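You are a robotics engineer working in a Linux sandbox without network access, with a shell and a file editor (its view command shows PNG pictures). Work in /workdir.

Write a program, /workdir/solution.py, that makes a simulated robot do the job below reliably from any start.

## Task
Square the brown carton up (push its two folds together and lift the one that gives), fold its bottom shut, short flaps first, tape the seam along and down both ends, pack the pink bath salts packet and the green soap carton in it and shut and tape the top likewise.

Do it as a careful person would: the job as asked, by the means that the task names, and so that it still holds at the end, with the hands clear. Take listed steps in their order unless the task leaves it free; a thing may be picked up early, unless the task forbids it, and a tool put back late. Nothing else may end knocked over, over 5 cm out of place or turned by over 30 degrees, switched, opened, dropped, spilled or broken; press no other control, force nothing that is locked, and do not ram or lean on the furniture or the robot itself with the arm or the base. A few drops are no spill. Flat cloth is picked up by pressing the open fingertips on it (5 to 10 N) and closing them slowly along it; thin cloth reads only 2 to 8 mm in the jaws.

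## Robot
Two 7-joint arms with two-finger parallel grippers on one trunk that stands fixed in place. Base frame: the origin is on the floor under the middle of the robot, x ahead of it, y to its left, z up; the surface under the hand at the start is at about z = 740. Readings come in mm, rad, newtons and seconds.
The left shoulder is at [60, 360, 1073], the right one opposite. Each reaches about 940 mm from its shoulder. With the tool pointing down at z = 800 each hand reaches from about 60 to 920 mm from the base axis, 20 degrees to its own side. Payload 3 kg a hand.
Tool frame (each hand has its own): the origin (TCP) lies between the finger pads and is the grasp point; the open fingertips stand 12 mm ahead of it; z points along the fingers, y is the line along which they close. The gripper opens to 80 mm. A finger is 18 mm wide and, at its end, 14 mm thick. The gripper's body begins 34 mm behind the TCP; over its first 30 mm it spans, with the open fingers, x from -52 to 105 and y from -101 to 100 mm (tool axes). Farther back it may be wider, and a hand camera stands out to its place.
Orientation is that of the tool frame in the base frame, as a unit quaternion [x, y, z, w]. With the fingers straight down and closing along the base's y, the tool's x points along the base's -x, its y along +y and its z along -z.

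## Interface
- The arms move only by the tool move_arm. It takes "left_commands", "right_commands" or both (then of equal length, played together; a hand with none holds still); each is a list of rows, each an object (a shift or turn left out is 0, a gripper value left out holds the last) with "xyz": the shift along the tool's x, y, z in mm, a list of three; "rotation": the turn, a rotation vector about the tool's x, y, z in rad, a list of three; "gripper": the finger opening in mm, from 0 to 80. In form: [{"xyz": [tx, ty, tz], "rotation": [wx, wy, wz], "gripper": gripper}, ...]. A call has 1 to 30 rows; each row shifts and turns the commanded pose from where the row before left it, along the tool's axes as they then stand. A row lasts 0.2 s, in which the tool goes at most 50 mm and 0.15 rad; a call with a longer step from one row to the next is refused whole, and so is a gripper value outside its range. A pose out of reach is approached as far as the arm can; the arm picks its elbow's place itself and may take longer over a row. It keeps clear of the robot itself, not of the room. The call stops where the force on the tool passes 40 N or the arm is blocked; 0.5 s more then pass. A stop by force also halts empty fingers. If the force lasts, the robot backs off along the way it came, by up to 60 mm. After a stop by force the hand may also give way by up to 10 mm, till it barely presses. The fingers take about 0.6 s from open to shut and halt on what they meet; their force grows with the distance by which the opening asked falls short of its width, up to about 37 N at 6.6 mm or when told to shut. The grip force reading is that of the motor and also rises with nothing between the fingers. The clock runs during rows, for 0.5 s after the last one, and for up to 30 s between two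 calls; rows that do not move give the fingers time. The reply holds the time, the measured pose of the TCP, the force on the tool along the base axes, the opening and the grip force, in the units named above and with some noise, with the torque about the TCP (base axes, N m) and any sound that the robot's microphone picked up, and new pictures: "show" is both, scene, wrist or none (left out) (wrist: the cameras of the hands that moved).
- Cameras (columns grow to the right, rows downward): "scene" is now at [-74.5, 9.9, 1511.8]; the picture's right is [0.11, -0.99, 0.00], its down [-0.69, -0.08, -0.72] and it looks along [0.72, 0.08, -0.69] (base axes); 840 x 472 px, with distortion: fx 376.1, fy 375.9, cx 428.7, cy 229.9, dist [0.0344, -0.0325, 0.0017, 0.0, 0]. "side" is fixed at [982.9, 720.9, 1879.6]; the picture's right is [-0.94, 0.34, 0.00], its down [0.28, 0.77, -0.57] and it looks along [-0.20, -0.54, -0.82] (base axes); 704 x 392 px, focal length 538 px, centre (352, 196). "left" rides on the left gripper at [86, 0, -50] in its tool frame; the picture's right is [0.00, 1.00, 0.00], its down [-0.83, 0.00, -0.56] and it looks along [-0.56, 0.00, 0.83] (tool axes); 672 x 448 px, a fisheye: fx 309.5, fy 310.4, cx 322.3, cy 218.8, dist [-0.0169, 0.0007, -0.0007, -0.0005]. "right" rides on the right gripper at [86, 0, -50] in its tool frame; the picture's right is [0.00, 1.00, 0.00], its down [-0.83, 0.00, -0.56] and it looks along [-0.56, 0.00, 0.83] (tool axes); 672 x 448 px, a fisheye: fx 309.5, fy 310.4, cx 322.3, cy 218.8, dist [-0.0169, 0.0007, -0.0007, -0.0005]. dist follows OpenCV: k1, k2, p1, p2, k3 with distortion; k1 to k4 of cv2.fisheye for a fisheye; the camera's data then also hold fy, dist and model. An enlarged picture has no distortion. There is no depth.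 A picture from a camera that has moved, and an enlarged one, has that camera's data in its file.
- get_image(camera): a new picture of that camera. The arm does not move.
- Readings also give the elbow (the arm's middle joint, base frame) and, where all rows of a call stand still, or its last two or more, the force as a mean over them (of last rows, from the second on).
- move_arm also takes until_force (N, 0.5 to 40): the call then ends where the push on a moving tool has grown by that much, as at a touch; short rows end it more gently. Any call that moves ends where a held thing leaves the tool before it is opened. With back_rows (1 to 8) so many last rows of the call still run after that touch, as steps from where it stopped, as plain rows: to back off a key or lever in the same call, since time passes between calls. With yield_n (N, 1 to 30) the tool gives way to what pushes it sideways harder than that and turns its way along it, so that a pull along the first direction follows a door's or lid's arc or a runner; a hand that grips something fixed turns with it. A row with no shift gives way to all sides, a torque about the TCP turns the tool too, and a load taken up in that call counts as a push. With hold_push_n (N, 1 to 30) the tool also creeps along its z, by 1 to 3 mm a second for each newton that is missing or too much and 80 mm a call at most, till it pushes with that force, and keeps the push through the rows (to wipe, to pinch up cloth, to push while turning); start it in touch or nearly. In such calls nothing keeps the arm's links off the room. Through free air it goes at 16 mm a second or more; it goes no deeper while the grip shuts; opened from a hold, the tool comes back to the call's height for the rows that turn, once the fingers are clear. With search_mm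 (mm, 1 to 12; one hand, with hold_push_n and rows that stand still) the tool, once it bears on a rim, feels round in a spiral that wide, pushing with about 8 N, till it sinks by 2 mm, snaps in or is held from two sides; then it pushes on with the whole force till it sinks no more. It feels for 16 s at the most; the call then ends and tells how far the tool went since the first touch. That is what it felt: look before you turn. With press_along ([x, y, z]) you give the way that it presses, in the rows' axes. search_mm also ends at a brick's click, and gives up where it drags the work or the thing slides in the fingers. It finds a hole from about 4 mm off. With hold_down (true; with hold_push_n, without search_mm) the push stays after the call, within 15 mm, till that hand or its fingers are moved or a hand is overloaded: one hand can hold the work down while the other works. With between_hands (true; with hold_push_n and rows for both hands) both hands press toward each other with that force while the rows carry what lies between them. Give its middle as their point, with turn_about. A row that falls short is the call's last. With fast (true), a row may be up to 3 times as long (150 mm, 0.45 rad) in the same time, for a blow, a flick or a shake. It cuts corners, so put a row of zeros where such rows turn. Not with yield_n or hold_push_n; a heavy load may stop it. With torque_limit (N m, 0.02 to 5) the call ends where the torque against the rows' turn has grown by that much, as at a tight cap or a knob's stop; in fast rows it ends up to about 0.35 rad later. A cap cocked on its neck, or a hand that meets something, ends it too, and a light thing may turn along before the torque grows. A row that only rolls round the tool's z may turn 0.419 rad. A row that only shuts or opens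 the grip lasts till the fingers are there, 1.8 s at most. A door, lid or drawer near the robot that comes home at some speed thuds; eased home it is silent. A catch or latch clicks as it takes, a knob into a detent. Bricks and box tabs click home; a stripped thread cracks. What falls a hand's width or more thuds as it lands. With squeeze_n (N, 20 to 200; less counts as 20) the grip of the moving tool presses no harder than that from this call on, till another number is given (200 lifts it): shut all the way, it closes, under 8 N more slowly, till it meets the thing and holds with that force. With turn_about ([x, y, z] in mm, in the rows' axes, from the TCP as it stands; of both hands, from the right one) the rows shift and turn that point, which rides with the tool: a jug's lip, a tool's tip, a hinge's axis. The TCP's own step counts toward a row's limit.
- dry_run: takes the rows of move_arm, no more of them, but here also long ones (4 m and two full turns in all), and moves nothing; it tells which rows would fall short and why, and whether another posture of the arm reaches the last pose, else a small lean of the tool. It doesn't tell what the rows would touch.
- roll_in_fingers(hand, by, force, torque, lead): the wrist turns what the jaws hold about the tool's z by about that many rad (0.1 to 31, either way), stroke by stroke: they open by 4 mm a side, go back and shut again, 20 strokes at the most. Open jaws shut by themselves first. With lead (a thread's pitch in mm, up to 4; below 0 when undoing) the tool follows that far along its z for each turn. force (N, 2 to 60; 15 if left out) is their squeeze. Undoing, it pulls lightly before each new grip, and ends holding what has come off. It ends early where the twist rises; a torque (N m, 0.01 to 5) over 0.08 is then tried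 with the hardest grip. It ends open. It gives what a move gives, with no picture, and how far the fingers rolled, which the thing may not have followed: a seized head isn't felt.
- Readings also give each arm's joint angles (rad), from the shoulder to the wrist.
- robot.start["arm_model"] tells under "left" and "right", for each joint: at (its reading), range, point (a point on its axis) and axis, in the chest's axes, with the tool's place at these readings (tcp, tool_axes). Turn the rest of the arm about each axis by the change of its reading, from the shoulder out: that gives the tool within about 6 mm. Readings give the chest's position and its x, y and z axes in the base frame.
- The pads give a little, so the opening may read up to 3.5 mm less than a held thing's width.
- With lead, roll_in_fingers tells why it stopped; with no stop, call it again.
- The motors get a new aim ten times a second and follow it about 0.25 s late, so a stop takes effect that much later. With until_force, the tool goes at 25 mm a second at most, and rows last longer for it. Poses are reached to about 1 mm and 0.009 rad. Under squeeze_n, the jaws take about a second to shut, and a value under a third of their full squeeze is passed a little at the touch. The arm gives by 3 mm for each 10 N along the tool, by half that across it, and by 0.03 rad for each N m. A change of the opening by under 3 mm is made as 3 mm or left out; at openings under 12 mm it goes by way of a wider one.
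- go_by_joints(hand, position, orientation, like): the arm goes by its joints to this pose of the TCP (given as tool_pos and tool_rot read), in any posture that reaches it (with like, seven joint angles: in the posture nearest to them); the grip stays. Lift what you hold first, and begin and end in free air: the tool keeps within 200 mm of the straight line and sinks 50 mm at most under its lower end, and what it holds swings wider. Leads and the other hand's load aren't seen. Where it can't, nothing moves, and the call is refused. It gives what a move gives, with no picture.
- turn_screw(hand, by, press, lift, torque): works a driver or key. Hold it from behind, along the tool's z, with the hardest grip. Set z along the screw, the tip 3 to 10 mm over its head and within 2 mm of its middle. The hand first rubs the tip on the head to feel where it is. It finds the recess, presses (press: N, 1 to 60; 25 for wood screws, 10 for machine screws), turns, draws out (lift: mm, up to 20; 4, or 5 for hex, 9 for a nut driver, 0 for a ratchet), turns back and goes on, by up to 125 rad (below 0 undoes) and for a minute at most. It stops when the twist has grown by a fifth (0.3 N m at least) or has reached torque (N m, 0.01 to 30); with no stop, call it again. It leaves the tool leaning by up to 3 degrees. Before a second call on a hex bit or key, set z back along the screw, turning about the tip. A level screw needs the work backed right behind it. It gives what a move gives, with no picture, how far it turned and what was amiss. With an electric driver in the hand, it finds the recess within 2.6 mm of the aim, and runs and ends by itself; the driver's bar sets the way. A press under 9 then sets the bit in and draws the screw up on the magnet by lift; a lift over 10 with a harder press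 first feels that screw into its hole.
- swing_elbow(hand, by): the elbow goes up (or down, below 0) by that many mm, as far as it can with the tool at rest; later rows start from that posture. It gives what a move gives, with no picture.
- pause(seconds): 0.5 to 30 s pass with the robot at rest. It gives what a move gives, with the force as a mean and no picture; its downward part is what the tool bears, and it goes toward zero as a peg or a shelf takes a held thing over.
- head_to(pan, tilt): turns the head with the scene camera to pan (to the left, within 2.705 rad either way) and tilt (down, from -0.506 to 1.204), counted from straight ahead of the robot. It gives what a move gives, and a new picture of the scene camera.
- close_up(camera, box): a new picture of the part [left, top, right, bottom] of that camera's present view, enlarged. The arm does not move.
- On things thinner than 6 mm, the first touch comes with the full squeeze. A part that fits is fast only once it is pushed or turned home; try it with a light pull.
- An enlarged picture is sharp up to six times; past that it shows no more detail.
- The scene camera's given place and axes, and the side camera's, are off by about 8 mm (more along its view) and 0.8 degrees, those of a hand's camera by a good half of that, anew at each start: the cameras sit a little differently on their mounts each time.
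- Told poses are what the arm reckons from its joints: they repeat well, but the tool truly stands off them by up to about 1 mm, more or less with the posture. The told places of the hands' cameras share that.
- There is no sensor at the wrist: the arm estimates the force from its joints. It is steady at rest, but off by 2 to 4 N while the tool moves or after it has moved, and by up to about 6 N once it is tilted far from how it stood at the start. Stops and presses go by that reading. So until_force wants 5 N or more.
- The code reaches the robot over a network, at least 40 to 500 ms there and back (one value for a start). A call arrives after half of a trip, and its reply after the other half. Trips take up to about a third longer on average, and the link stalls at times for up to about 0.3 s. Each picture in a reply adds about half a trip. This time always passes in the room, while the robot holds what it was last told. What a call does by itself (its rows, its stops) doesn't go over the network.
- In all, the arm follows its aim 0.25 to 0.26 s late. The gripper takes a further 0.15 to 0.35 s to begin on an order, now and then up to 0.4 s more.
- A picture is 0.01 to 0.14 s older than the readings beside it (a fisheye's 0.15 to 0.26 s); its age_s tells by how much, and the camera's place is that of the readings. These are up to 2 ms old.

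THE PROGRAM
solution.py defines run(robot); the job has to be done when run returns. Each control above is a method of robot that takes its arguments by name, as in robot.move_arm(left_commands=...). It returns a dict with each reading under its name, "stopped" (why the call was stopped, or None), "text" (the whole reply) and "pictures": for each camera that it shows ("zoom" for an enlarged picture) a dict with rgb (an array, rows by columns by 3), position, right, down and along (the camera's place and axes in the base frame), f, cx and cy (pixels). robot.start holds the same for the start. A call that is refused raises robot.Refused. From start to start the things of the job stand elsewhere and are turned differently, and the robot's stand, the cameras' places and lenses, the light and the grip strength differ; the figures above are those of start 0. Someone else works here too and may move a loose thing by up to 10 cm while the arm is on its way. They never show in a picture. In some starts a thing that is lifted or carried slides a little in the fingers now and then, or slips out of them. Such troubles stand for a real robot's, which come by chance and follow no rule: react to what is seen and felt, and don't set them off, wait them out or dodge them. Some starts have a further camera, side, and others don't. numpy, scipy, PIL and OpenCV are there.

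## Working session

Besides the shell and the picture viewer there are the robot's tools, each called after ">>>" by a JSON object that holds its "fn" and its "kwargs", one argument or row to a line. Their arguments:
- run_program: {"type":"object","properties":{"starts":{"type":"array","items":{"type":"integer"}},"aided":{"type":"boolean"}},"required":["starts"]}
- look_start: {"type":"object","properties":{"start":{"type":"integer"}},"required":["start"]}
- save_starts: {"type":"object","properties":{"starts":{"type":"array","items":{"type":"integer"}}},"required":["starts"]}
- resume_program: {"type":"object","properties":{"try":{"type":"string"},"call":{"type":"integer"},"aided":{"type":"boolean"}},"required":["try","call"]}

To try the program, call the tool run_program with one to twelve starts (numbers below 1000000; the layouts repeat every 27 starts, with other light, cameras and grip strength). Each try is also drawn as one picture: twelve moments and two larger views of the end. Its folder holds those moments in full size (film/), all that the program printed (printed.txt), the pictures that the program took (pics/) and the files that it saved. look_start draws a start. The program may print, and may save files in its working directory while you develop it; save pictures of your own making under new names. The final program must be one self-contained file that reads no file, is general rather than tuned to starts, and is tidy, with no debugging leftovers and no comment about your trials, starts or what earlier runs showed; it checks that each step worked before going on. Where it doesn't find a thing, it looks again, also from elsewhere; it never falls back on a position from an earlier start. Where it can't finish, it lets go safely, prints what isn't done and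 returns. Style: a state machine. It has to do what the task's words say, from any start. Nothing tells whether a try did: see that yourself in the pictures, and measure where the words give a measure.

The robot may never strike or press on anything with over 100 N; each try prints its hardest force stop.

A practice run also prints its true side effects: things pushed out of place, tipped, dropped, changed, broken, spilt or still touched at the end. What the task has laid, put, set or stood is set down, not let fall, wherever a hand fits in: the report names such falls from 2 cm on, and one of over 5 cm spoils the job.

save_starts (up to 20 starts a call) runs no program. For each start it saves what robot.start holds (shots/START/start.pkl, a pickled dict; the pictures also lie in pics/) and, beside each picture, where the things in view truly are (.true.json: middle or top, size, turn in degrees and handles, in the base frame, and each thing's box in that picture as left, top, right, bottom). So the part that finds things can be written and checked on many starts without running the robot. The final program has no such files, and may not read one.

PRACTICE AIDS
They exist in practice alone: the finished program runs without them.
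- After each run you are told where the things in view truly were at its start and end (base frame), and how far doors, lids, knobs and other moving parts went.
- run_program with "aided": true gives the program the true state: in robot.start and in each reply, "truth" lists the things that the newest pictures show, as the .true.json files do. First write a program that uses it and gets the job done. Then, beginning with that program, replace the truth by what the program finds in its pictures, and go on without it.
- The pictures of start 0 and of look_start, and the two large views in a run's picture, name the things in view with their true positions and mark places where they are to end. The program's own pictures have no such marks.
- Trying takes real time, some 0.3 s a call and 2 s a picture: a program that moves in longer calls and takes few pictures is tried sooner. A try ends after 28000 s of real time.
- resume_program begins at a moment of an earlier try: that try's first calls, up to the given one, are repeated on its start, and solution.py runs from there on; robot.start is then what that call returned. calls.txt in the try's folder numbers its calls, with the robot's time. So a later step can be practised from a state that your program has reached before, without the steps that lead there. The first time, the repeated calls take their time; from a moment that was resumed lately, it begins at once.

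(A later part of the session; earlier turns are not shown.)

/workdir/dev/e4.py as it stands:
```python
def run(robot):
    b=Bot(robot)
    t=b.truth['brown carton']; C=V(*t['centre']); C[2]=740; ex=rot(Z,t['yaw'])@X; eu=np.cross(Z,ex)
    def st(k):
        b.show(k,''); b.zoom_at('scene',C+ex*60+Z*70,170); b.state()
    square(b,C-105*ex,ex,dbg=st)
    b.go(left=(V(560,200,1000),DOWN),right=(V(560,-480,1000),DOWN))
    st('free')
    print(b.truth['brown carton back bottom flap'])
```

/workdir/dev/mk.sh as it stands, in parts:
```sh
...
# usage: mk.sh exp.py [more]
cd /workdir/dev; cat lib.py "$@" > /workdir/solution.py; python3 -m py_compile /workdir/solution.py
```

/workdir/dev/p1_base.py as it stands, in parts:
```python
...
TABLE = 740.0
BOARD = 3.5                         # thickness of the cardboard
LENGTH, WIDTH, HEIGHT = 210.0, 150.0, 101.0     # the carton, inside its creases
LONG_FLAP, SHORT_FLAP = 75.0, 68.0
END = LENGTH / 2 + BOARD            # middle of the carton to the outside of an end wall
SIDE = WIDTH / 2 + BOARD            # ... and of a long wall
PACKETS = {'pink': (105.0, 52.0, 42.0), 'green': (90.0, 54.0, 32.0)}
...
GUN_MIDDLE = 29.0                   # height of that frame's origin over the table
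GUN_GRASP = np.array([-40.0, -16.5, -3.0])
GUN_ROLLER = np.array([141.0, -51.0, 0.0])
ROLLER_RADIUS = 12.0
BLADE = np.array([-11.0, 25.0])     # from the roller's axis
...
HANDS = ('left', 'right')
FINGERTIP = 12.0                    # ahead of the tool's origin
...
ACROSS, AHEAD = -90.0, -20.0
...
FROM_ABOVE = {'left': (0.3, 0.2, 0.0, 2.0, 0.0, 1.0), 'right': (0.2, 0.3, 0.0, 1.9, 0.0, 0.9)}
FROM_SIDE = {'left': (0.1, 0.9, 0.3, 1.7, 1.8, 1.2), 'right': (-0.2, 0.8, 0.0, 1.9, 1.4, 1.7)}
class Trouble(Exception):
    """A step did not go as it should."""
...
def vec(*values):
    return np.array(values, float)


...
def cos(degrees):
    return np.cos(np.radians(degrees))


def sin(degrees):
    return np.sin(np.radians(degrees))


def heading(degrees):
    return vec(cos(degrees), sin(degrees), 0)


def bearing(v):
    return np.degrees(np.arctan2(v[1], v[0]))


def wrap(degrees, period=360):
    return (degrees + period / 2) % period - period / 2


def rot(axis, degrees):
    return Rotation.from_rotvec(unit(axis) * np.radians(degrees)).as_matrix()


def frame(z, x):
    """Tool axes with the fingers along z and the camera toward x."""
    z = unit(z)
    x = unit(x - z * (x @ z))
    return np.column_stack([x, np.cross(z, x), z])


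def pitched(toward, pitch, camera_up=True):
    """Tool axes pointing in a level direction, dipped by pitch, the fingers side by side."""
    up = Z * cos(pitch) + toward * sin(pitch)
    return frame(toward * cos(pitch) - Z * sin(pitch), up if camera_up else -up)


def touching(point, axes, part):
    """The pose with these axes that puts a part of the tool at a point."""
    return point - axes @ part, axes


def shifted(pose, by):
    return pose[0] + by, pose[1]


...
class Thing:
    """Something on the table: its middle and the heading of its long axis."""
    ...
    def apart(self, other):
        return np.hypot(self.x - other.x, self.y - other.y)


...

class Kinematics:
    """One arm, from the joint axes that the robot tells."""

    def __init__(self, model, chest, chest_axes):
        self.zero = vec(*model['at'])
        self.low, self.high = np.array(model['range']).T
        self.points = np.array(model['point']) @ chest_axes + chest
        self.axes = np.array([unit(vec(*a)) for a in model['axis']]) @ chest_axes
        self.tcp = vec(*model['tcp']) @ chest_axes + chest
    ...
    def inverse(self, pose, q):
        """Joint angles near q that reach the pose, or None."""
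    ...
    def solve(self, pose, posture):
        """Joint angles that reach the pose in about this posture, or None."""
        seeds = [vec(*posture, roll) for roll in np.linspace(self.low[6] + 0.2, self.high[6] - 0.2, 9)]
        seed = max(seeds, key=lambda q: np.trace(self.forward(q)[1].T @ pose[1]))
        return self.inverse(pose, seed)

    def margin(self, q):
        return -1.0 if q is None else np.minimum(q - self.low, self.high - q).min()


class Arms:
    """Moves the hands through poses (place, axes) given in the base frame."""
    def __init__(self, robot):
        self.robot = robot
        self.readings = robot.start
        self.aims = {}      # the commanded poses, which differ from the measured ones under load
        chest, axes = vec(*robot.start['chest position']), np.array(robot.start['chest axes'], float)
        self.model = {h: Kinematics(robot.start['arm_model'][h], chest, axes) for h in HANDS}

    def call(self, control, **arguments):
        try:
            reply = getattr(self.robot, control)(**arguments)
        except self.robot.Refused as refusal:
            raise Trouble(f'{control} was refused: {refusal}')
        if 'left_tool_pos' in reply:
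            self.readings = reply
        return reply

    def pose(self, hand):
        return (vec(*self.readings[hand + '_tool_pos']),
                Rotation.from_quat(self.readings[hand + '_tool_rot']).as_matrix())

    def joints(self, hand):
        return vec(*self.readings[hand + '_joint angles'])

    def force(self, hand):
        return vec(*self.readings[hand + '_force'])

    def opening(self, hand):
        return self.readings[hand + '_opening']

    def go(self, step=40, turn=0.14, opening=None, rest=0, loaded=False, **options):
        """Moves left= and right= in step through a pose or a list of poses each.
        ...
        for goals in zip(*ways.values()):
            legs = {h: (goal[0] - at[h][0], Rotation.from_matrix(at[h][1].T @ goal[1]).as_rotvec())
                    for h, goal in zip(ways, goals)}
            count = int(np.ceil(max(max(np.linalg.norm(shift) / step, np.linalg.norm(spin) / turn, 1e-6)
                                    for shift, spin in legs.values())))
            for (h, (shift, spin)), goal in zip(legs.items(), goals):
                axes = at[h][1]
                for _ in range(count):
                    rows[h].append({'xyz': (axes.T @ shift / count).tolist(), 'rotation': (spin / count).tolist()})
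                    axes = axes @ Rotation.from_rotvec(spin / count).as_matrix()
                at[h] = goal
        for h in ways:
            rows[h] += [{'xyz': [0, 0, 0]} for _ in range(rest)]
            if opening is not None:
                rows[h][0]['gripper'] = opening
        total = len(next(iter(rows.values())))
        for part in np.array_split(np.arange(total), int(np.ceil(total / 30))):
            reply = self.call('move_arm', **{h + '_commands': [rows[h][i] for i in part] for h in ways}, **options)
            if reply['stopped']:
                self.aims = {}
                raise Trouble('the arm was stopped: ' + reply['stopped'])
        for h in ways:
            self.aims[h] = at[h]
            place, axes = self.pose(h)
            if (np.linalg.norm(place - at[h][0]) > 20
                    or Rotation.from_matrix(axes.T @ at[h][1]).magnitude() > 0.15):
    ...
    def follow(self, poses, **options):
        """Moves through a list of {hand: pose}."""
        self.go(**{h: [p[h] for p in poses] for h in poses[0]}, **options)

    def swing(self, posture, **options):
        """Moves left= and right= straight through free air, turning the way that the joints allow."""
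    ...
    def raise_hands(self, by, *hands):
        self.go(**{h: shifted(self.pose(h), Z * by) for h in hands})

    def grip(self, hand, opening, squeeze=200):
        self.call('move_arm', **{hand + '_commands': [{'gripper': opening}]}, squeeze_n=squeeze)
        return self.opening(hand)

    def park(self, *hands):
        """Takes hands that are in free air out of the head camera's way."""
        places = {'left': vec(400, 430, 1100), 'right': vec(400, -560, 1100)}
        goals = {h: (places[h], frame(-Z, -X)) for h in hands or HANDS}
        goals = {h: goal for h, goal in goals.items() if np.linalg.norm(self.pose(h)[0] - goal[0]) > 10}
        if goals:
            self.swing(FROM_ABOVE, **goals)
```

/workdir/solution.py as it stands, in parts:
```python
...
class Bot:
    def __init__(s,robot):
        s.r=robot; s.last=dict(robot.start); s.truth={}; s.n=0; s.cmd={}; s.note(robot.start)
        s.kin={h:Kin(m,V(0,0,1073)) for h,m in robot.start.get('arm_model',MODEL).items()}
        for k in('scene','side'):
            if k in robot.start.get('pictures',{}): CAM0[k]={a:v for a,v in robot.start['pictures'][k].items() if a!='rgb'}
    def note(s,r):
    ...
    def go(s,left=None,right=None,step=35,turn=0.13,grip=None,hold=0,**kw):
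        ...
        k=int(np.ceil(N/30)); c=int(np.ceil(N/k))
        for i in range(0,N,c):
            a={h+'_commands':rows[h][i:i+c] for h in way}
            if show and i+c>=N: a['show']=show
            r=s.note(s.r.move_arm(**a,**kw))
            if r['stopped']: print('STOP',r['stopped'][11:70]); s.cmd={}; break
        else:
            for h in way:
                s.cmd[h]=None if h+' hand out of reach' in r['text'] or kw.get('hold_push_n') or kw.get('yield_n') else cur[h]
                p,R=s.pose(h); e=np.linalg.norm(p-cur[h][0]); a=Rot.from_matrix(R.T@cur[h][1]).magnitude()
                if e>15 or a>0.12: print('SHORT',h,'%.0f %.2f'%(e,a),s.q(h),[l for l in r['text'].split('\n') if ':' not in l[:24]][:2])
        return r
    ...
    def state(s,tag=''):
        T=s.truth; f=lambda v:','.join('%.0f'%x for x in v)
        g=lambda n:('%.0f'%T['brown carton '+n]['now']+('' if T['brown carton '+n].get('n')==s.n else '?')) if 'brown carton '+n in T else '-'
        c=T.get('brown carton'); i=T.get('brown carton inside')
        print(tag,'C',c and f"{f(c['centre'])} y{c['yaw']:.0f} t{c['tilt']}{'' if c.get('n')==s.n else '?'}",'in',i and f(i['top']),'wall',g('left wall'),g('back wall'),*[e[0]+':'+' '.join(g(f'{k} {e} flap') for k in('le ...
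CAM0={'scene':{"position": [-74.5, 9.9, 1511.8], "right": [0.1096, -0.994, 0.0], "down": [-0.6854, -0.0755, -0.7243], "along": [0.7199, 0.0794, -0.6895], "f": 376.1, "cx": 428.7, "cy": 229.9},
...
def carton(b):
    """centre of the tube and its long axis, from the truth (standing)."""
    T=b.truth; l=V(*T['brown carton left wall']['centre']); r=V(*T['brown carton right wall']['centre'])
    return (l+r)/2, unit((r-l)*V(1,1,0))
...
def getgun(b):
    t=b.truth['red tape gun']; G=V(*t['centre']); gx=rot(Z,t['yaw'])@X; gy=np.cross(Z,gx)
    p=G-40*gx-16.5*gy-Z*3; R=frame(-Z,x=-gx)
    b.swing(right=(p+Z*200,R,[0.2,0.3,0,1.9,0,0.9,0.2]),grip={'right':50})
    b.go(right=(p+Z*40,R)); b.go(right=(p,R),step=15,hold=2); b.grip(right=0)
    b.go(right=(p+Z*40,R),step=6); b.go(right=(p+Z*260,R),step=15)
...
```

```bash
cd /workdir/dev; cat > p2_things.py <<'E'


# ---------------------------------------------------------------- the things of the job

@dataclass(frozen=True)
class Carton(Thing):
    """lie: 'flat', 'lying' (squared, on a long wall), 'down' (bottom up) or 'up'.

    The flap angles are those of the upper flaps, inward from upright: the long ones on the
    side of -across and +across, the short ones at the end of -along and +along.
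    """
    lie: str = 'flat'
    corner: float = 90.0
    long: tuple = (0.0, 0.0)
    short: tuple = (0.0, 0.0)

    @property
    def crease(self):
        """Height of the upper edge of the walls."""
        return TABLE + HEIGHT + (LONG_FLAP + 0.5 if self.lie == 'down' else 1.8)

    @property
    def lid(self):
        """Height of the upper flaps' outside when they are shut."""
        return self.crease + 2.2


@dataclass(frozen=True)
class Packet(Thing):
    size: tuple = (0.0, 0.0, 0.0)       # along, across and up, as it lies

    def outline(self):
        return np.array([self.at(a * self.size[0] / 2, b * self.size[1] / 2)
                         for a, b in ((1, 1), (1, -1), (-1, -1), (-1, 1))])

    def distance(self, points):
        local = (points - self.at(z=TABLE + self.size[2] / 2)) @ np.array([self.along, self.across, Z]).T
        return np.linalg.norm(np.maximum(np.abs(local) - vec(*self.size) / 2, 0), axis=1).min()


@dataclass(frozen=True)
class Gun(Thing):
    plate_up: bool = False

    @property
    def pose(self):
        side = -1 if self.plate_up else 1
        return self.at(z=TABLE + GUN_MIDDLE), np.column_stack([self.along, self.across * side, Z * side])

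    def outline(self):
        place, axes = self.pose
        return place + np.array([(-153, -27, 0), (-153, -6, 0), (0, 52, 0), (34, 63, 0), (72, 47, 0),
                                 (153, -51, 0), (141, -63, 0), (34, -45, 0)]) @ axes.T


@dataclass(frozen=True)
class Room:
    """The free part of the table: x of its near edge and of what stands behind, y of its left end."""
    near: float
    far: float
    left: float
E
cat > p4_job.py <<'E'


# ---------------------------------------------------------------- the job

class Job:
    """A state machine: each state does one step, checks it and names the next state."""

    PACKING_TILT = 10       # keeps the hand's camera over the carton's wall

    def __init__(self, robot):
        self.arms = Arms(robot)
        self.sight = Sight(self.arms)
        self.carton = self.room = self.gun = self.gun_home = None
        self.flat_spot = self.across_spot = self.ahead_spot = None
        self.packets = {}       # those still on the table
        self.packed = []
        self.gun_in_hand = None

    def look(self, **expected):
        """Finds the carton anew, which should be as it was but for the changes given."""
        self.carton = self.sight.carton(replace(self.carton, **expected))
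        return self.carton

    # ---- getting ready

    def survey(self):
        self.arms.park()
        self.carton, self.packets, self.gun, self.room = self.sight.survey()
        self.gun_home = self.gun
        near, far = self.room.near, self.room.far
        y = max(self.gun.outline()[:, 1].max() + 310, -200)
        self.flat_spot = Thing(max(near + 130, min(self.carton.x, 690, far - 150)), y, ACROSS)
        self.across_spot = Thing(max(near + 100, min(620, far - 160)), np.clip(y + 75, -160, -60), ACROSS)
        self.ahead_spot = Thing(max(near + 135, min(680, far - 190)), np.clip(y + 75, -130, -70), AHEAD)
        return 'clear_space'

    def clear_space(self):
        """Sets packets that are in the hands' way, or hard to reach, aside."""
        border = max(self.flat_spot.y + 350, self.across_spot.y + 230)
        for name in sorted(self.packets, key=lambda n: self.packets[n].x):
            packet = self.packets[name]
            if packet.outline()[:, 1].min() < border - 5 or self.packing_grasp(name) is None:
                if self.any_grasp(name) is not None:
                    self.set_aside(name, border)
                    return 'clear_space'
        return 'place_flat'

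    def grasp(self, name, camera, tilt, lean=0, offset=0):
        """The left hand's pose on a packet, if that is in reach and clear of the other one."""
        packet = self.packets[name]
        opening = min(80, packet.size[1] + 18)
        axes = frame(-Z, packet.along * camera) @ rot(Y, tilt) @ rot(X, lean)
        lowest = TABLE + 4 + (opening / 2 + 14) * sin(abs(lean)) + 9 * sin(tilt)
        tip = lowest if lean else max(lowest, TABLE + packet.size[2] - 16 - 0.25 * max(0, tilt - 10))
        place = packet.at(offset, z=tip - axes[2, 2] * FINGERTIP)
        parts = [(x, side * (opening / 2 + y), z) for x in (-9, 9) for side in (-1, 1) for y in (0, 14) for z in (0, 12)]
        parts += [(x, y, -34) for x in (-25, 25) for y in range(-100, 101, 20)]
        if any(other.distance(place + np.array(parts) @ axes.T) < 3
               for n, other in self.packets.items() if n != name):
            return None
        model = self.arms.model['left']
        for back in (-15, 0, 80):
            probe = place - axes[:, 2] * max(back, 0) - heading(bearing(place - model.points[0])) * min(back, 0)
            if model.margin(model.solve((probe, axes), FROM_ABOVE['left'])) < 0.12:
                return None
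        return place, axes, opening, lean

    def packing_grasp(self, name):
        packet = self.packets[name]
        cameras = sorted((1, -1), key=lambda camera: camera * packet.along[0])
        return next(filter(None, (self.grasp(name, camera, self.PACKING_TILT) for camera in cameras)), None)

    def any_grasp(self, name):
        ways = [(camera, tilt, lean, offset) for camera in (1, -1) for tilt in (0, 10, 25, 40)
                for lean in (0, 9, -9, 17, -17, 24, -24) for offset in (0, 18, -18)
                if 79 * sin(abs(lean)) < self.packets[name].size[2] - 7]
        ways.sort(key=lambda w: w[1] + 3 * abs(w[2]) + abs(w[3]) + 5 * w[0] * self.packets[name].along[0])
        return next(filter(None, (self.grasp(name, *way) for way in ways)), None)

    def pick(self, name, choose):
        """Takes a packet up in the left hand. Returns its place and axes in the tool's frame."""
        arms = self.arms
        for _ in range(4):
            grasp = choose(name)
            if grasp is None:
                raise Trouble(f'no way to take the {name} packet')
            place, axes, opening, lean = grasp
            over = place - axes[:, 2] * 80
            if np.linalg.norm(arms.pose('left')[0] - over) > 60:
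                arms.swing(FROM_ABOVE, left=(over + vec(-30, 0, 90), axes), opening=opening)
            arms.swing(FROM_ABOVE, left=(over, axes), opening=opening, rest=1)
            before, self.packets[name] = self.packets[name], self.sight.packet(name, self.packets[name], 'left')
            if before.apart(self.packets[name]) < 12 and abs(wrap(before.yaw - self.packets[name].yaw, 180)) < 12:
                break
        else:
            raise Trouble(f'the {name} packet is not where it was seen')
        packet = self.packets[name]
        turn = rot(Z, wrap(packet.yaw - before.yaw, 180))
        place, axes = packet.at() + turn @ (place - before.at()), turn @ axes
        arms.go(left=(place - axes[:, 2] * 35, axes))
        arms.go(left=(place, axes), step=12, until_force=14)
        if abs(arms.grip('left', 0, squeeze=20) - packet.size[1] + 1.5) > 6:
            raise Trouble(f'the fingers did not close on the {name} packet')
        arms.go(left=(place - axes[:, 2] * 20, axes), step=10, loaded=True)
        level = axes @ rot(X, -lean)
        return level.T @ (packet.at(z=TABLE + packet.size[2] / 2) - place), level.T @ rot(Z, packet.yaw)

    def carrying(self, held, size, spot, bottom, flip=0):
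        """The hand's pose that has a held packet level over a spot, its underside at this height."""
        axes = rot(Z, spot.yaw + flip) @ held[1].T
        return touching(spot.at(z=bottom + size[2] / 2), axes, held[0])

    def set_aside(self, name, border):
        arms, packet = self.arms, self.packets[name]
        others = [p for n, p in self.packets.items() if n != name]
        spots = [replace(packet, x=x, y=y, yaw=0) for x in np.arange(self.room.near + 75, 750, 15)
                 for y in np.arange(border + 40, max(self.room.left - 50, border + 41), 20)]
        spots = [s for s in spots if all(o.distance(s.outline() + Z) > 35 and o.apart(s) > 120 for o in others)]
        if not spots:
            raise Trouble('no free place for a packet')
        spot = min(spots, key=lambda s: s.apart(packet) + s.y)
        held = self.pick(name, self.any_grasp)
        model = arms.model['left']
        flip = max((0, 180), key=lambda f: min(0.4, model.margin(model.solve(
            self.carrying(held, packet.size, spot, TABLE, f), FROM_ABOVE['left'])))
            + 0.01 * self.carrying(held, packet.size, spot, TABLE, f)[1][:, 0] @ arms.pose('left')[1][:, 0])
        place, axes = arms.pose('left')
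        arms.go(left=(place + vec(-15, 8, 45), axes), step=20)
        arms.swing(FROM_ABOVE, left=self.carrying(held, packet.size, spot, TABLE + 60, flip), step=30)
        arms.go(left=self.carrying(held, packet.size, spot, TABLE + 1.5, flip), step=12, rest=1)
        arms.grip('left', min(80, packet.size[1] + 18))
        arms.raise_hands(110, 'left')
        self.packets[name] = self.sight.packet(name, spot, 'left')

    def place_flat(self):
        """Slides the flat carton, under the right hand's fingertips, to where both hands have room."""
        arms, spot = self.arms, self.flat_spot
        arms.park('left')
        flat = self.look()
        if flat.apart(spot) < 15 and abs(wrap(flat.yaw - spot.yaw)) < 6:
            return 'square'

        def on(sheet, z):
            return sheet.at(35, z=z + FINGERTIP), frame(-Z, -sheet.across)

        arms.swing(FROM_ABOVE, right=on(flat, TABLE + 120), opening=80)
        arms.go(right=on(flat, TABLE + 25))
        arms.go(right=on(flat, TABLE + 7), step=6, rest=1)
        arms.go(right=on(spot, TABLE + 7), step=15, turn=0.07, rest=1, loaded=True)
        arms.raise_hands(120, 'right')
        arms.park('right')
        self.carton = replace(flat, x=spot.x, y=spot.y, yaw=spot.yaw)
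        return 'place_flat'

    # ---- squaring

    def square(self):
        """Pushes the two folds together and lifts the right one, then bends the tube past square."""
        arms, flat = self.arms, self.carton
        along, across = flat.along, flat.across
        fold = flat.at(-(LENGTH + WIDTH) / 2)
        left_part, right_part = vec(-9, 0, 9), vec(-9, 0, 4)

        def opening_up(angle, lift, push):
            tilt = min(bearing(vec(LENGTH + WIDTH * cos(angle), WIDTH * sin(angle))) + lift, 27)
            lean = rot(across, -tilt)
            height = 0.5 + 3 * cos(tilt) + 15 * sin(tilt)
            wall = 0 if angle < 15 else np.clip(((height - 4) * cos(angle) - 4) / sin(angle), -4, 2)
            other = fold + Z * 4 + rot(across, -lift) @ (along * (LENGTH + WIDTH * cos(angle)) + Z * WIDTH * sin(angle))
            return {'left': touching(fold + along * (wall + push / 2) + Z * height, lean @ frame(-Z, -along), left_part),
                    'right': touching(other + lean @ along * (3 * sin(angle) - push / 2),
                                      lean @ frame(-Z, along), right_part)}

        def bending(angle):
            left, right = opening_up(90, 1, 0).values()
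            rise = along * (LENGTH * (1 - cos(angle)) + 4) + Z * LENGTH * sin(angle)
            return {'left': touching(left[0] + left[1] @ left_part + rise, rot(across, -min(angle, 20)) @ left[1], left_part),
                    'right': touching(right[0] + right[1] @ right_part, rot(across, 0.7 * angle) @ right[1], right_part)}

        def beside(gap, height=0):
            left, right = opening_up(2, -0.8, -2 * gap).values()
            return {'left': shifted(left, Z * height), 'right': (vec(*right[0][:2], TABLE + 13 + height), right[1])}

        arms.swing(FROM_ABOVE, **beside(12, 150), opening=50)
        arms.go(**beside(12, 20))
        arms.go(**beside(12), step=8, rest=1)
        arms.go(**beside(-6), step=4, rest=2)
        for stage in ((2, 4, 8), (2, 5, 8), (8, 4, 8)):
            arms.go(**opening_up(*stage), step=8, turn=0.04, rest=2, loaded=True)
        arms.follow([opening_up(*stage) for stage in ((20, 2, 4), (40, 1, 2), (60, 1, 0), (80, 1, 0))],
                    step=8, turn=0.04, rest=1, loaded=True)
        arms.follow([bending(a) for a in (5, 15, 25, 35, 45, 54)], step=10, turn=0.05, rest=2, loaded=True)
        arms.follow([bending(a) for a in (45, 30, 15, 5, 1)], step=10, turn=0.05, rest=1, loaded=True)
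        left, right = arms.pose('left'), arms.pose('right')
        arms.go(left=[shifted(left, -along * 35 + Z * 15), shifted(left, -along * 90 + Z * 230)],
                right=[shifted(right, along * 45 + Z * 20), shifted(right, along * 90 + Z * 130)], step=25)
        arms.park()
        middle = flat.at(-WIDTH / 2 + 15)
        if abs(self.look(x=middle[0], y=middle[1], lie='lying').corner - 90) > 12:
            raise Trouble('the carton did not stay square')
        return 'stand_up'

    def stand_up(self):
        """Takes the tube by its end walls and stands it on its top flaps."""
        arms, tube, spot = self.arms, self.carton, self.across_spot
        toward_bottom, over_middle = 12, 45

        def holding(point, yaw, roll, gap):
            along = heading(yaw)
            return {h: touching(point - inward * (END + gap), rot(-along, roll) @ frame(inward, Z), vec(0, 0, FINGERTIP))
                    for h, inward in (('left', along), ('right', -along))}

        start = tube.at(0, -toward_bottom, TABLE + SIDE + over_middle)
        goal = spot.at(0, over_middle, TABLE + LONG_FLAP + HEIGHT / 2 + toward_bottom + 2)
        arms.swing(FROM_SIDE, **holding(start + Z * 170, tube.yaw, -20, 80), opening=30)
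        arms.go(**holding(start, tube.yaw, -20, 30))
        arms.go(**holding(start, tube.yaw, -20, -4), step=6, rest=2)
        arms.follow([holding(start + (goal - start) * f + Z * 60, tube.yaw + wrap(spot.yaw - tube.yaw) * f, -20 + 90 * f, -4)
                     for f in (0, 0.25, 0.5, 0.75, 1)], step=20, loaded=True)
        arms.go(**holding(goal, spot.yaw, 70, -3), step=10, rest=1, loaded=True)
        arms.go(**holding(goal, spot.yaw, 70, 30), step=8, loaded=True)
        arms.go(**holding(goal + Z * 200, spot.yaw, 0, 90))
        arms.park()
        self.carton = Carton(spot.x, spot.y, spot.yaw, 'down')
        return 'fold_short'

    # ---- flaps

    def fold_short(self):
        """Bends both short flaps far into the carton, so that they stay about level."""
        arms, box = self.arms, self.look()

        def at(inside, height):
            poses = {}
            for hand, inward in (('left', box.along), ('right', -box.along)):
                axes = frame(inward * cos(78) - Z * sin(78), -box.across)
                point = box.at(0, -12, box.crease + height) + inward * (inside - LENGTH / 2)
                poses[hand] = touching(point, axes, vec(0, 40 * np.sign(axes[:, 1] @ inward), FINGERTIP))
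            return poses

        outside = -35 + SHORT_FLAP * sin(min(*box.short, 0))
        arms.swing(FROM_ABOVE, **at(outside, 130), opening=80)
        arms.go(**at(outside, 46))
        arms.follow([at(*p) for p in ((10, 42), (22, 25), (28, 8), (28, -5), (27, -20), (22, -28), (15, -32))],
                    step=7, rest=1)
        arms.follow([at(*p) for p in ((27, -20), (29, 0), (29, 40))], step=12, loaded=True)
        arms.go(**at(10, 140))
        arms.park()
        if min(self.look(short=(85, 85)).short) < 65:
            raise Trouble('a short flap did not stay folded')
        return 'turn_ahead'

    def steer(self, inward, reach, angle, flap, spot):
        """Slides and turns the carton to a spot by one flap, pinched in the right hand."""
        arms, box = self.arms, self.carton
        hinge = np.cross(Z, inward)
        tilt = rot(hinge, angle)
        point = box.at(z=box.crease) - inward * reach + tilt @ Z * (flap - 13)
        spin = wrap(spot.yaw - box.yaw)

        def along_the_way(f, axes):
            turn = rot(Z, spin * f)
            return box.at() + (spot.at() - box.at()) * f + turn @ (point - box.at()), turn @ axes

        model = arms.model['right']
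        axes = max((tilt @ frame(-Z, hinge * side) for side in (1, -1)), key=lambda axes: min(
            model.margin(model.solve(along_the_way(f, axes), FROM_ABOVE['right'])) for f in (0, 0.5, 1)))
        arms.swing(FROM_ABOVE, right=(point - axes[:, 2] * 50 + Z * 60, axes), opening=45)
        arms.go(right=[(point - axes[:, 2] * 50, axes), (point, axes)], step=15)
        if not 1 < arms.grip('right', 0, squeeze=20) < 8:
            raise Trouble('the fingers did not close on the flap')
        arms.go(right=[along_the_way(f, axes) for f in np.linspace(0, 1, 9)[1:]], step=12, turn=0.08, rest=1, loaded=True)
        arms.grip('right', 45)
        place, axes = arms.pose('right')
        arms.go(right=[(place - axes[:, 2] * 50, axes), (place - axes[:, 2] * 50 + Z * 60, axes)])
        arms.park()
        self.carton = replace(box, x=spot.x, y=spot.y, yaw=spot.yaw)

    def turn_ahead(self):
        box = self.carton
        self.steer(box.across, (WIDTH + BOARD) / 2, box.long[0], LONG_FLAP, self.ahead_spot)
        return 'fold_long'

    def fold_long(self):
        """Folds both long flaps down on the short ones. They spring about halfway back."""
        arms, box = self.arms, self.look()
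        tips = np.array([(-9, 0, 9), (-6, 0, 12), (6, 0, 12)], float)

        def at(angle, gap=0):
            poses = {}
            for hand, inward in (('left', -box.across), ('right', box.across)):
                axes = pitched(inward, 30)
                outward, up = Z * sin(angle) - inward * cos(angle), inward * sin(angle) + Z * cos(angle)
                height = tips @ axes.T @ outward
                weight = np.exp((height.min() - height) / 1.5)
                contact = weight @ tips @ axes.T / weight.sum()
                crease = box.at(z=box.crease + 1) - inward * WIDTH / 2
                poses[hand] = crease + up * (45 - contact @ up) + outward * (BOARD + gap - height.min()), axes
            return poses

        start = min(*box.long, 30)
        arms.swing(FROM_SIDE, **{h: shifted(p, Z * 110) for h, p in at(start, 50).items()}, opening=40)
        arms.go(**at(start, 25))
        arms.follow([at(a) for a in (*np.arange(start, 88, 15), 91)], step=8, rest=1)
        arms.follow([at(70), at(50), at(30), at(30, 40)], step=15, loaded=True)
        arms.raise_hands(110, *HANDS)
        arms.park()
        if min(self.look(long=(47, 47)).long) < 30:
            raise Trouble('a long flap did not stay folded')
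        return 'take_gun'

    def spread(self, toward, reach, flap, angle):
        """Bends two opposite flaps outward, with a hand inside each."""
        arms, box = self.arms, self.carton

        def at(bent, height=0):
            poses = {}
            for hand, inward in (('left', toward), ('right', -toward)):
                point = box.at(z=box.crease + height) - inward * reach + (Z * cos(bent) - inward * sin(bent)) * (flap - 23)
                poses[hand] = touching(point, pitched(inward, 68, camera_up=False), vec(8, 0, 10))
            return poses

        arms.swing(FROM_ABOVE, **at(0, 130), opening=0)
        arms.follow([at(-22, 50), at(-22)], step=20)
        arms.follow([at(a) for a in (0, angle / 3, 2 * angle / 3, angle)], step=8, rest=1)
        arms.follow([at(angle / 2), at(0), at(0, 130)], step=20, loaded=True)
        arms.park()

    # ---- taping

    def take_gun(self):
        arms = self.arms
        self.gun = self.sight.gun(self.gun)

        def grasp(height):
            place, axes = self.gun.pose
            return place + axes @ GUN_GRASP + Z * height, frame(-Z, -axes[:, 0])

        arms.swing(FROM_ABOVE, right=grasp(130), opening=55, rest=1)
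        self.gun = self.sight.gun(self.gun, 'right')
        arms.go(right=grasp(50))
        arms.go(right=grasp(0), step=15, rest=1)
        if not 19 < arms.grip('right', 0) < 25:
            raise Trouble('the fingers did not close on the handle')
        (place, axes), (gun_place, gun_axes) = grasp(0), self.gun.pose
        self.gun_in_hand = axes.T @ (gun_place - place), axes.T @ gun_axes
        arms.go(right=grasp(30), step=8, loaded=True)
        arms.go(right=grasp(170), step=20, loaded=True)
        return 'tape'

    def tape(self):
        """Runs the roller up the far end, along the seam and down the near end, and cuts there."""
        arms, box = self.arms, self.carton
        wall = END + ROLLER_RADIUS

        def gun(run, height, dip, aside=0):
            """The roller this far from the middle toward the robot and over the lid, the nose dipped."""
            nose, up = box.along * cos(dip) - Z * sin(dip), box.along * sin(dip) + Z * cos(dip)
            origin, axes = self.gun_in_hand
            return touching(box.at(-run, aside, box.lid + height),
                            np.column_stack([nose, up, np.cross(nose, up)]) @ axes.T, origin + axes @ GUN_ROLLER)

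        def holding_shut(height):
            return touching(box.at(-25, 0, box.lid + height), pitched(box.along, 55, camera_up=False), vec(7, 0, 11))

        def holding_down(height):
            return touching(box.at(45, 12, box.lid + height), pitched(-box.across, 55), vec(-7, 0, 11))

        clear = max(40, TABLE + 110 - box.lid)
        arms.swing(FROM_SIDE, right=gun(-110, clear, 90, -220), step=30, turn=0.11, rest=1)
        self.gun_in_hand = self.sight.gun_in_hand(self.gun_in_hand)
        box = self.look()
        arms.swing(FROM_ABOVE, left=holding_shut(130), opening=56)
        arms.go(left=holding_shut(55))
        arms.go(left=holding_shut(1), step=8, rest=1)
        arms.go(right=[gun(-wall - 22, clear, 90, -130), gun(-wall - 22, -20, 90), gun(-wall - 18, -52, 90)], step=25, rest=1)
        arms.go(right=gun(-wall + 5, -52, 90), step=5, rest=2)
        arms.go(right=[gun(-wall + 5, 0, 90), gun(-wall + 7, 7, 90), gun(-wall + 13, 9.5, 90), gun(-65, 9.5, 90)],
                step=5, rest=1, loaded=True)
        arms.go(left=[shifted(holding_shut(35), -box.along * 25), shifted(holding_shut(120), box.across * 200 - box.along * 40)])
        arms.go(right=[gun(-20, 9.5, 90), gun(40, 9, 45), gun(95, 7, 5)], step=10, turn=0.1, rest=1, loaded=True)
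        arms.swing(FROM_ABOVE, left=holding_down(70), opening=40)
        arms.go(left=holding_down(15))
        arms.go(left=holding_down(-4), step=5, rest=1)
        arms.go(right=[gun(*p) for p in ((102, 7, 5), (112, 5, 5), (wall - 2, -2, 5), (wall - 1.5, -10, 5),
                                         (wall - 2.5, -20, 5), (wall - 4, -40, 8), (wall - 5, -68, 15))],
                step=4, rest=1, loaded=True)
        cutting = END + BLADE @ vec(cos(56), sin(56))
        arms.go(right=[gun(wall + 4, -68, 18), gun(wall + 4, -68, 40), gun(cutting + 4, -68, 56)], step=12, turn=0.1, loaded=True)
        arms.go(right=gun(cutting - 6, -68, 56), step=3, rest=2, loaded=True)
        arms.go(right=gun(cutting + 35, -62, 56), step=12, loaded=True)
        arms.go(left=[holding_down(40), shifted(holding_down(130), box.across * 120)])
        arms.park('left')
        arms.go(right=gun(cutting + 45, 10, 56, -170), step=30)
        return 'return_gun'

    def return_gun(self):
        arms = self.arms
        (place, axes), (origin, held) = self.gun_home.pose, self.gun_in_hand

        def over(height):
            return touching(place + Z * height, axes @ held.T, origin)

        arms.swing(FROM_ABOVE, right=over(190), step=30, turn=0.11)
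        arms.go(right=over(30), step=25, rest=1)
        arms.go(right=over(0), step=8, rest=1)
        arms.grip('right', 55)
        self.gun_in_hand, self.gun = None, self.gun_home
        arms.raise_hands(150, 'right')
        arms.park()
        self.look(long=(90, 90), short=(90, 90))
        return 'turn_over' if self.carton.lie == 'down' else None

    # ---- packing

    def turn_over(self):
        """Takes the carton by its long walls and turns it the right way up."""
        arms, box, spot = self.arms, self.carton, self.ahead_spot
        below_middle = 20

        def holding(where, z, roll, pitch, gap):
            edge = -6 if roll < -90 else 6      # the tip's edge that it rocks on when pitched
            point = where.at(z=z) + rot(where.across, roll) @ Z * edge
            return {h: touching(point - inward * (SIDE + gap),
                                rot(np.cross(Z, inward), pitch) @ rot(where.across, roll) @ frame(inward, Z),
                                vec(edge, 0, FINGERTIP))
                    for h, inward in (('left', -where.across), ('right', where.across))}

        start = box.crease - HEIGHT / 2 - below_middle
        goal = replace(box, lie='up').crease - HEIGHT / 2 + below_middle + 1
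        high = TABLE + 185
        arms.swing(FROM_SIDE, **holding(box, start + 200, -135, 0, 80), opening=70)
        arms.follow([holding(box, start + 120, -180, 0, 50), holding(box, start, -180, 13, 25)])
        arms.go(**holding(box, start, -180, 13, -4.5), step=6, rest=2)
        arms.follow([holding(box, start + 25, -180, 13, -4.5), holding(box, high, -180, 0, -4.5)], step=15, loaded=True)
        arms.follow([holding(Thing(box.x + (spot.x - box.x) * f, box.y + (spot.y - box.y) * f, box.yaw), high, -180 + 180 * f, 0, -4.5)
                     for f in np.linspace(0, 1, 7)[1:]], step=20, loaded=True)
        spot = replace(spot, yaw=box.yaw)
        arms.follow([holding(spot, goal + 40, 0, 13, -4.5), holding(spot, goal, 0, 13, -4)], step=12, rest=1, loaded=True)
        arms.go(**holding(spot, goal, 0, 13, 25), step=8, loaded=True)
        arms.go(**holding(spot, goal + 220, 0, 30, 90))
        arms.park()
        self.carton = Carton(spot.x, spot.y, spot.yaw, 'up')
        return 'open_long'

    def open_long(self):
        """Spreads the long flaps, to let the hand in."""
        box = self.look()
        self.spread(-box.across, WIDTH / 2, LONG_FLAP, 55)
        if max(self.look(long=(-27, -27)).long) > -15:
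            raise Trouble('a long flap did not stay spread')
        return 'turn_across'

    def turn_across(self):
        box = self.carton
        self.steer(box.along, (LENGTH + BOARD) / 2, box.short[0], SHORT_FLAP, self.across_spot)
        return 'open_short'

    def open_short(self):
        box = self.look()
        self.spread(box.along, LENGTH / 2, SHORT_FLAP, 28)
        self.look(short=(-12, -12))
        return 'pack'

    def pack(self):
        """Lays the pink packet on the bottom and the green one on it."""
        arms = self.arms
        if not self.packets:
            return 'fold_short'
        name = next(n for n in PACKETS if n in self.packets)
        self.packets[name] = self.sight.packet(name, self.packets[name])
        size = self.packets[name].size
        held = self.pick(name, self.packing_grasp)
        box = self.look()
        spot = Thing(*box.at(0, 13)[:2], box.yaw + 90)
        flip = min((0, 180), key=lambda f: self.carrying(held, size, spot, TABLE, f)[1][:, 0] @ box.across)
        bottom = TABLE + BOARD + sum(packed[2] for packed in self.packed) + (2 if self.packed else 7)
        above = box.crease + LONG_FLAP + 15
        arms.raise_hands(above - TABLE - 20, 'left')
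        arms.swing(FROM_ABOVE, left=self.carrying(held, size, spot, above, flip), step=30, rest=1)
        arms.go(left=self.carrying(held, size, spot, bottom + 90, flip), step=20)
        arms.go(left=self.carrying(held, size, spot, bottom, flip), step=8, rest=1, until_force=14)
        arms.grip('left', size[1] + 14)
        self.packed.append(size)
        del self.packets[name]
        arms.go(left=self.carrying(held, size, spot, above, flip), step=20)
        arms.park()
        return 'pack'

    def run(self, state='survey'):
        while state:
            state = getattr(self, state)()
E
cat > truth_sight.py <<'E'


class Sight:
    """dev stand-in: true state"""
    def __init__(s,arms): s.arms=arms
    def snap(s,cam='scene'):
        r=s.arms.call('get_image',camera=cam); return r
    def survey(s):
        s.arms.call('head_to',pan=-0.12,tilt=0.80); s.snap()
        t=TRUTH['brown carton']; c=vec(*t['centre'])+heading(t['yaw'])*75
        pk={n:s.packet(n,None,None,False) for n in PACKETS}
        g=TRUTH['red tape gun']; g=Gun(*g['centre'][:2],g['yaw'])
        return Carton(c[0],c[1],t['yaw']),pk,g,Room(*ROOM(t['centre']))
    def carton(s,e):
        keep('carton',e,s.zoom(e.at(z=830 if e.lie!='flat' else 740),200))
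        c=true_carton(e); log('look',fmt(c),'off %.0f'%e.apart(c)); return c
    def zoom(s,P,rad):
        cam=CAM['scene']; M=np.array([cam['right'],cam['down'],cam['along']]); c=M@(P-cam['position']); u,v=cam['cx']+cam['f']*c[0]/c[2],cam['cy']+cam['f']*c[1]/c[2]; r=rad*cam['f']/c[2]
        return s.arms.call('close_up',camera='scene',box=[int(u-r*1.3),int(v-r),int(u+r*1.3),int(v+r)])
    def packet(s,name,e,hand=None,look=True):
        if look: keep('packet',e,s.snap(hand or 'scene'))
        t=next(t for n,t in TRUTH.items() if n.startswith(name)); return Packet(*t['centre'][:2],t['yaw'],PACKETS[name])
    def gun(s,e,hand=None):
        keep('gun',e,s.snap(hand or 'scene')); g=TRUTH['red tape gun']; return Gun(*g['centre'][:2],g['yaw'])
    def gun_in_hand(s,e):
        keep('held',e,s.snap('right')); return e
def ROOM(c):
    L={(662,-4):(555,980,550),(629,-193):(400,830,480),(705,-175):(530,1000,470),(704,-72):(520,920,550)}
    return L.get((int(c[0]),int(c[1])),(c[0]-150,c[0]+230,420))
E
cat > dbg.py <<'E'


# ---- dev hooks
import pickle,base64,time
np.set_printoptions(precision=1,suppress=True,linewidth=200)
TRUTH={}; CAM={}; N=[0,0]; KEPT=[]; ARMS=[None]
def log(*a): print('  ',*a)
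def f0(v): return ','.join('%.0f'%x for x in v)
def fmt(c):
    s='%.0f,%.0f y%.1f'%(c.x,c.y,c.yaw)
    return s+(' %s c%.0f L%s S%s'%(c.lie,c.corner,f0(c.long),f0(c.short)) if isinstance(c,Carton) else '')
def true_carton(e):
    T={n[13:]:t for n,t in TRUTH.items() if n.startswith('brown carton')}
    new=lambda n:n in T and T[n]['n']==N[1]
    if not new(''): return e
    t=T['']; c=vec(*t['centre']); yaw=e.yaw+wrap(t['yaw']-e.yaw,180)
    corner=next((T[n]['now'] if n!='back wall' else 180-T[n]['now'] for n in('left wall','right wall','back wall') if new(n)),90)
    if e.lie=='flat': c=c+heading(t['yaw'])*75; return replace(e,x=c[0],y=c[1],yaw=t['yaw'])
    if e.lie=='lying': return replace(e,x=c[0],y=c[1],yaw=yaw,corner=corner)
    o=next(n for n in('back wall','left wall','right wall','inside') if new(n)); w=heading(yaw+90)
    w=w*np.sign((vec(*T[o].get('centre',T[o].get('top')))-c)@w)
    ex=heading(t['yaw']); c=c+w*76.75+ex*75*cos(corner); r=replace(e,x=c[0],y=c[1],yaw=yaw,corner=corner)
    L,S=list(e.long),list(e.short)
    for n in('front','back','left','right'):
        k=n+(' bottom flap' if e.lie=='down' else ' top flap')
        if new(k):
            d=vec(*T[k]['centre'])-r.at()
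            if n in('front','back'): L[int(d@r.across>0)]=T[k]['now']
            else: S[int(d@r.along>0)]=T[k]['now']
    return replace(r,long=tuple(L),short=tuple(S))
def keep(kind,e,r):
    pics={k:dict(p,rgb=cv2.imencode('.png',np.ascontiguousarray(p['rgb']))[1].tobytes()) for k,p in r['pictures'].items()}
    d=dict(kind=kind,e=(type(e).__name__,vars(e)) if hasattr(e,'x') else e,pics=pics,truth={n:t for n,t in TRUTH.items() if t['n']==N[1]},readings={k:v for k,v in ARMS[0].readings.items() if k not in('pictures','truth','text')})
    if isinstance(e,Carton): d['true']=vars(true_carton(e))
    pickle.dump(d,open('look_%03d.pkl'%N[0],'wb'))
def note(r):
    if r.get('pictures'):
        N[1]+=1
        for k,p in r['pictures'].items(): CAM[k]=p
        for t in r.get('truth') or []: TRUTH[t['name']]=dict(t,n=N[1])
_call=Arms.call
VERBOSE=set(); STATE=['']
def call(self,control,**a):
    r=_call(self,control,**a); N[0]+=1; note(r)
    if control=='move_arm':
        big=max(np.linalg.norm(self.force(h)) for h in HANDS)
        if STATE[0] in VERBOSE or big>22 or r['stopped']:
            log('#%d'%N[0],*[f"{h[0].upper()}{f0(self.pose(h)[0])} F{f0(self.force(h))} o{self.opening(h):.0f}" for h in HANDS if h+'_commands' in a])
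        for l in r['text'].split('\n'):
            if 'out of reach' in l or 'sound' in l.lower() or 'clear of' in l: log('#%d'%N[0],l[:170])
    return r
Arms.call=call
def dev_run(robot,resume=None,stop=None):
    if resume:
        d=pickle.loads(base64.b64decode(resume)); robot.start.update({k:v for k,v in d['start'].items() if k not in robot.start})
    job=Job(robot); ARMS[0]=job.arms; note(robot.start); state='survey'
    ld=lambda v:globals()[v[1]](**v[2]) if isinstance(v,tuple) and len(v)==3 and isinstance(v[0],str) and v[0]=='@' else {k:ld(x) for k,x in v.items()} if isinstance(v,dict) else v
    sv=lambda v:('@',type(v).__name__,vars(v)) if hasattr(v,'__dataclass_fields__') else {k:sv(x) for k,x in v.items()} if isinstance(v,dict) else v
    if resume:
        vars(job).update(ld(d['job'])); vars(job.sight).update(ld(d['sight'])); state=d['state']; N[0]=d['n']; CAM.update(d['cam']); TRUTH.update({n:dict(t,n=-1) for n,t in d['truth'].items()})
        job.arms.call('pause',seconds=0.5)
    def wrapstate(name):
        fn=getattr(job,name)
        def w():
            STATE[0]=name
            if name==stop: return None
            print('%s #%d t%.0f'%(name,N[0],job.arms.readings['time']),end='\n' if name in VERBOSE else '')
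            pickle.dump(dict(state=name,n=N[0],job=sv({k:v for k,v in vars(job).items() if k not in('arms','sight') and not callable(v)}),sight=sv({k:v for k,v in vars(job.sight).items() if k!='arms'}),
                start={k:robot.start[k] for k in('arm_model','chest position','chest axes')},cam={k:{a:b for a,b in p.items() if a!='rgb'} for k,p in CAM.items()},truth=TRUTH),open('state_%03d.pkl'%N[0],'wb'))
            try: return fn()
            finally: print(' ',end='')
        setattr(job,name,w)
    for n in 'survey clear_space place_flat square stand_up fold_short turn_ahead fold_long take_gun tape return_gun turn_over open_long turn_across open_short pack check_tape flip_gun recover'.split():
        if hasattr(job,n): wrapstate(n)
    try: job.run(state)
    except Trouble as t: print('TROUBLE',t,'#%d'%N[0],job.arms.joints('left'),job.arms.joints('right'))
E
cat > build.py <<'E'
#!/usr/bin/env python3
# build.py [truth|dev|final] [v=state,state] [r=RUN:CALL] [stop=state]
import sys,base64,glob,py_compile
mode=sys.argv[1]; o=dict(a.split('=') for a in sys.argv[2:]); R=lambda f:open('/workdir/dev/'+f).read()
s=R('p1_base.py')+R('p2_things.py')+R('truth_sight.py' if mode=='truth' else 'p3_sight.py')+R('p4_job.py')
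if mode=='final': s+='\n\ndef run(robot):\n    Job(robot).run()\n'
else:
    s+=R('dbg.py')+(R('dbg_sight.py') if mode=='dev' else '')+(R(o['x']) if 'x' in o else ''); res=None
    if 'r' in o:
        run,c=o['r'].split(':'); res=base64.b64encode(open(glob.glob(f'/workdir/runs/{run}_*/**/state_{int(c):03d}.pkl',recursive=True)[0],'rb').read()).decode()
    s+=f"\nVERBOSE.update({o.get('v','').split(',')!r})\ndef run(robot): dev_run(robot,{res!r},{o.get('stop')!r})\n"
open('/workdir/solution.py','w').write(s); py_compile.compile('/workdir/solution.py',doraise=True)
E
chmod +x build.py; ./build.py truth v=place_flat,tape,pack,fold_long
cat > sim.py <<'E'
# kinematic dry run of the truth-mode program: checks code paths and reach only
import sys,pickle,json,os,numpy as np
from scipy.spatial.transform import Rotation as Rot
os.chdir('/tmp'); G={'__name__':'__main__'}; exec(open('/workdir/solution.py').read(),G)
class Fake:
    class Refused(Exception): pass
    def __init__(s,n):
        S=pickle.load(open(f'/workdir/shots/{n}/start.pkl','rb')); s.start=S; s.r={k:v for k,v in S.items() if k!='pictures'}; s.T={}; s.n=0; s.worst={}
        for c in S['pictures']:
            j=json.load(open(f'/workdir/shots/{n}/pics/000_{c}.true.json'))
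            for t in (j if isinstance(j,list) else j.get('things',j.get('truth'))): s.T[t['name']]=t
        s.K={h:G['Kinematics'](S['arm_model'][h],np.array(S['chest position']),np.eye(3)) for h in('left','right')}
    def move_arm(s,**a):
        s.n+=1; rows=0
        for h in('left','right'):
            if h+'_commands' not in a: continue
            p=np.array(s.r[h+'_tool_pos']); R=Rot.from_quat(s.r[h+'_tool_rot']).as_matrix(); q=np.array(s.r[h+'_joint angles']); C=a[h+'_commands']; rows=len(C)
            for i,row in enumerate(C):
                assert np.linalg.norm(row.get('xyz',0))<=50 and np.linalg.norm(row.get('rotation',0))<=.15
                p=p+R@np.array(row.get('xyz',[0,0,0])); R=R@Rot.from_rotvec(row.get('rotation',[0,0,0])).as_matrix()
                if 'gripper' in row: s.r[h+'_opening']=row['gripper'] or {'take_gun':22,'pack':52,'clear_space':52}.get(G['STATE'][0],3)
                if i%4==3 or i==len(C)-1:
                    q2=s.K[h].inverse((p,R),q); m=s.K[h].margin(q2); k=(G['STATE'][0],h)
                    if m<s.worst.get(k,(9,))[0]: s.worst[k]=(m,s.n,p.round(),None if q2 is None else int(np.minimum(q2-s.K[h].low,s.K[h].high-q2).argmin()+1))
                    if q2 is not None: q=q2
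            s.r[h+'_tool_pos']=p; s.r[h+'_tool_rot']=Rot.from_matrix(R).as_quat(); s.r[h+'_joint angles']=q
        s.r['time']+=0.2*rows+0.7
        return dict(s.r,stopped=None,text='')
class Sight:
    def __init__(s,arms): s.arms=arms
    def survey(s):
        T=s.arms.robot.T; t=T.get('brown carton')
        if t: c=np.array(t['centre'])+G['heading'](t['yaw'])*75; yaw=t['yaw']
        else:
            a,b=(np.array(T['brown carton '+n]['centre']) for n in('left wall','back wall')); yaw=G['bearing'](b-a); c=b-G['heading'](yaw)*75
        pk={n:next(G['Packet'](*t['centre'][:2],t['yaw'],G['PACKETS'][n]) for k,t in T.items() if k.startswith(n)) for n in G['PACKETS']}
        g=T['red tape gun']; return G['Carton'](c[0],c[1],yaw),pk,G['Gun'](*g['centre'][:2],g['yaw']),G['Room'](min(c[0]-160,555),max(c[0]+220,830),g['centre'][1]+1000)
    def carton(s,e): return e
    def packet(s,n,e,h=None): return e
    def gun(s,e,h=None): return e
    def gun_in_hand(s,e): return e
    def __getattr__(s,n): return lambda *a,**k:True
G['Sight']=Sight
import io,contextlib
for n in map(int,sys.argv[1:]):
    f=Fake(n); o=io.StringIO()
    with contextlib.redirect_stdout(o): G['run'](f)
    t=o.getvalue(); print(n,'calls',f.n,'t%.0f'%f.r['time'],'moved',t.count('clear_space')-1,t[t.find('TROUBLE'):].strip() if 'TROUBLE' in t else '',*['| %s %s %.2f #%d %s j%s'%(*k,*v) for k,v in f.worst.items() if v[0]<0.12])
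E
time python3 sim.py 2 0 1
```

```text
2 calls 204 t537 moved 2  | tape right 0.03 #198 [ 397. -200. 1024.] j4 | tape left -1.00 #93 [ 768.  -16. 1062.] jNoneTraceback (most recent call last):
  File "/workdir/dev/sim.py", line 47, in <module>
    with contextlib.redirect_stdout(o): G['run'](f)
                                        ~~~~~~~~^^^
  File "<string>", line 933, in run
  File "<string>", line 929, in dev_run
  File "<string>", line 854, in run
  File "<string>", line 924, in w
  File "<string>", line 390, in survey
  File "/workdir/dev/sim.py", line 37, in survey
    g=T['red tape gun']; return G['Carton'](c[0],c[1],yaw),pk,G['Gun'](*g['centre'][:2],g['yaw']),G['Room'](min(c[0]-160,555),max(c[0]+220,830),g['centre'][1]+1000)
      ~^^^^^^^^^^^^^^^^
KeyError: 'red tape gun'

real	0m5.211s
user	0m5.261s
sys	0m0.068s
```

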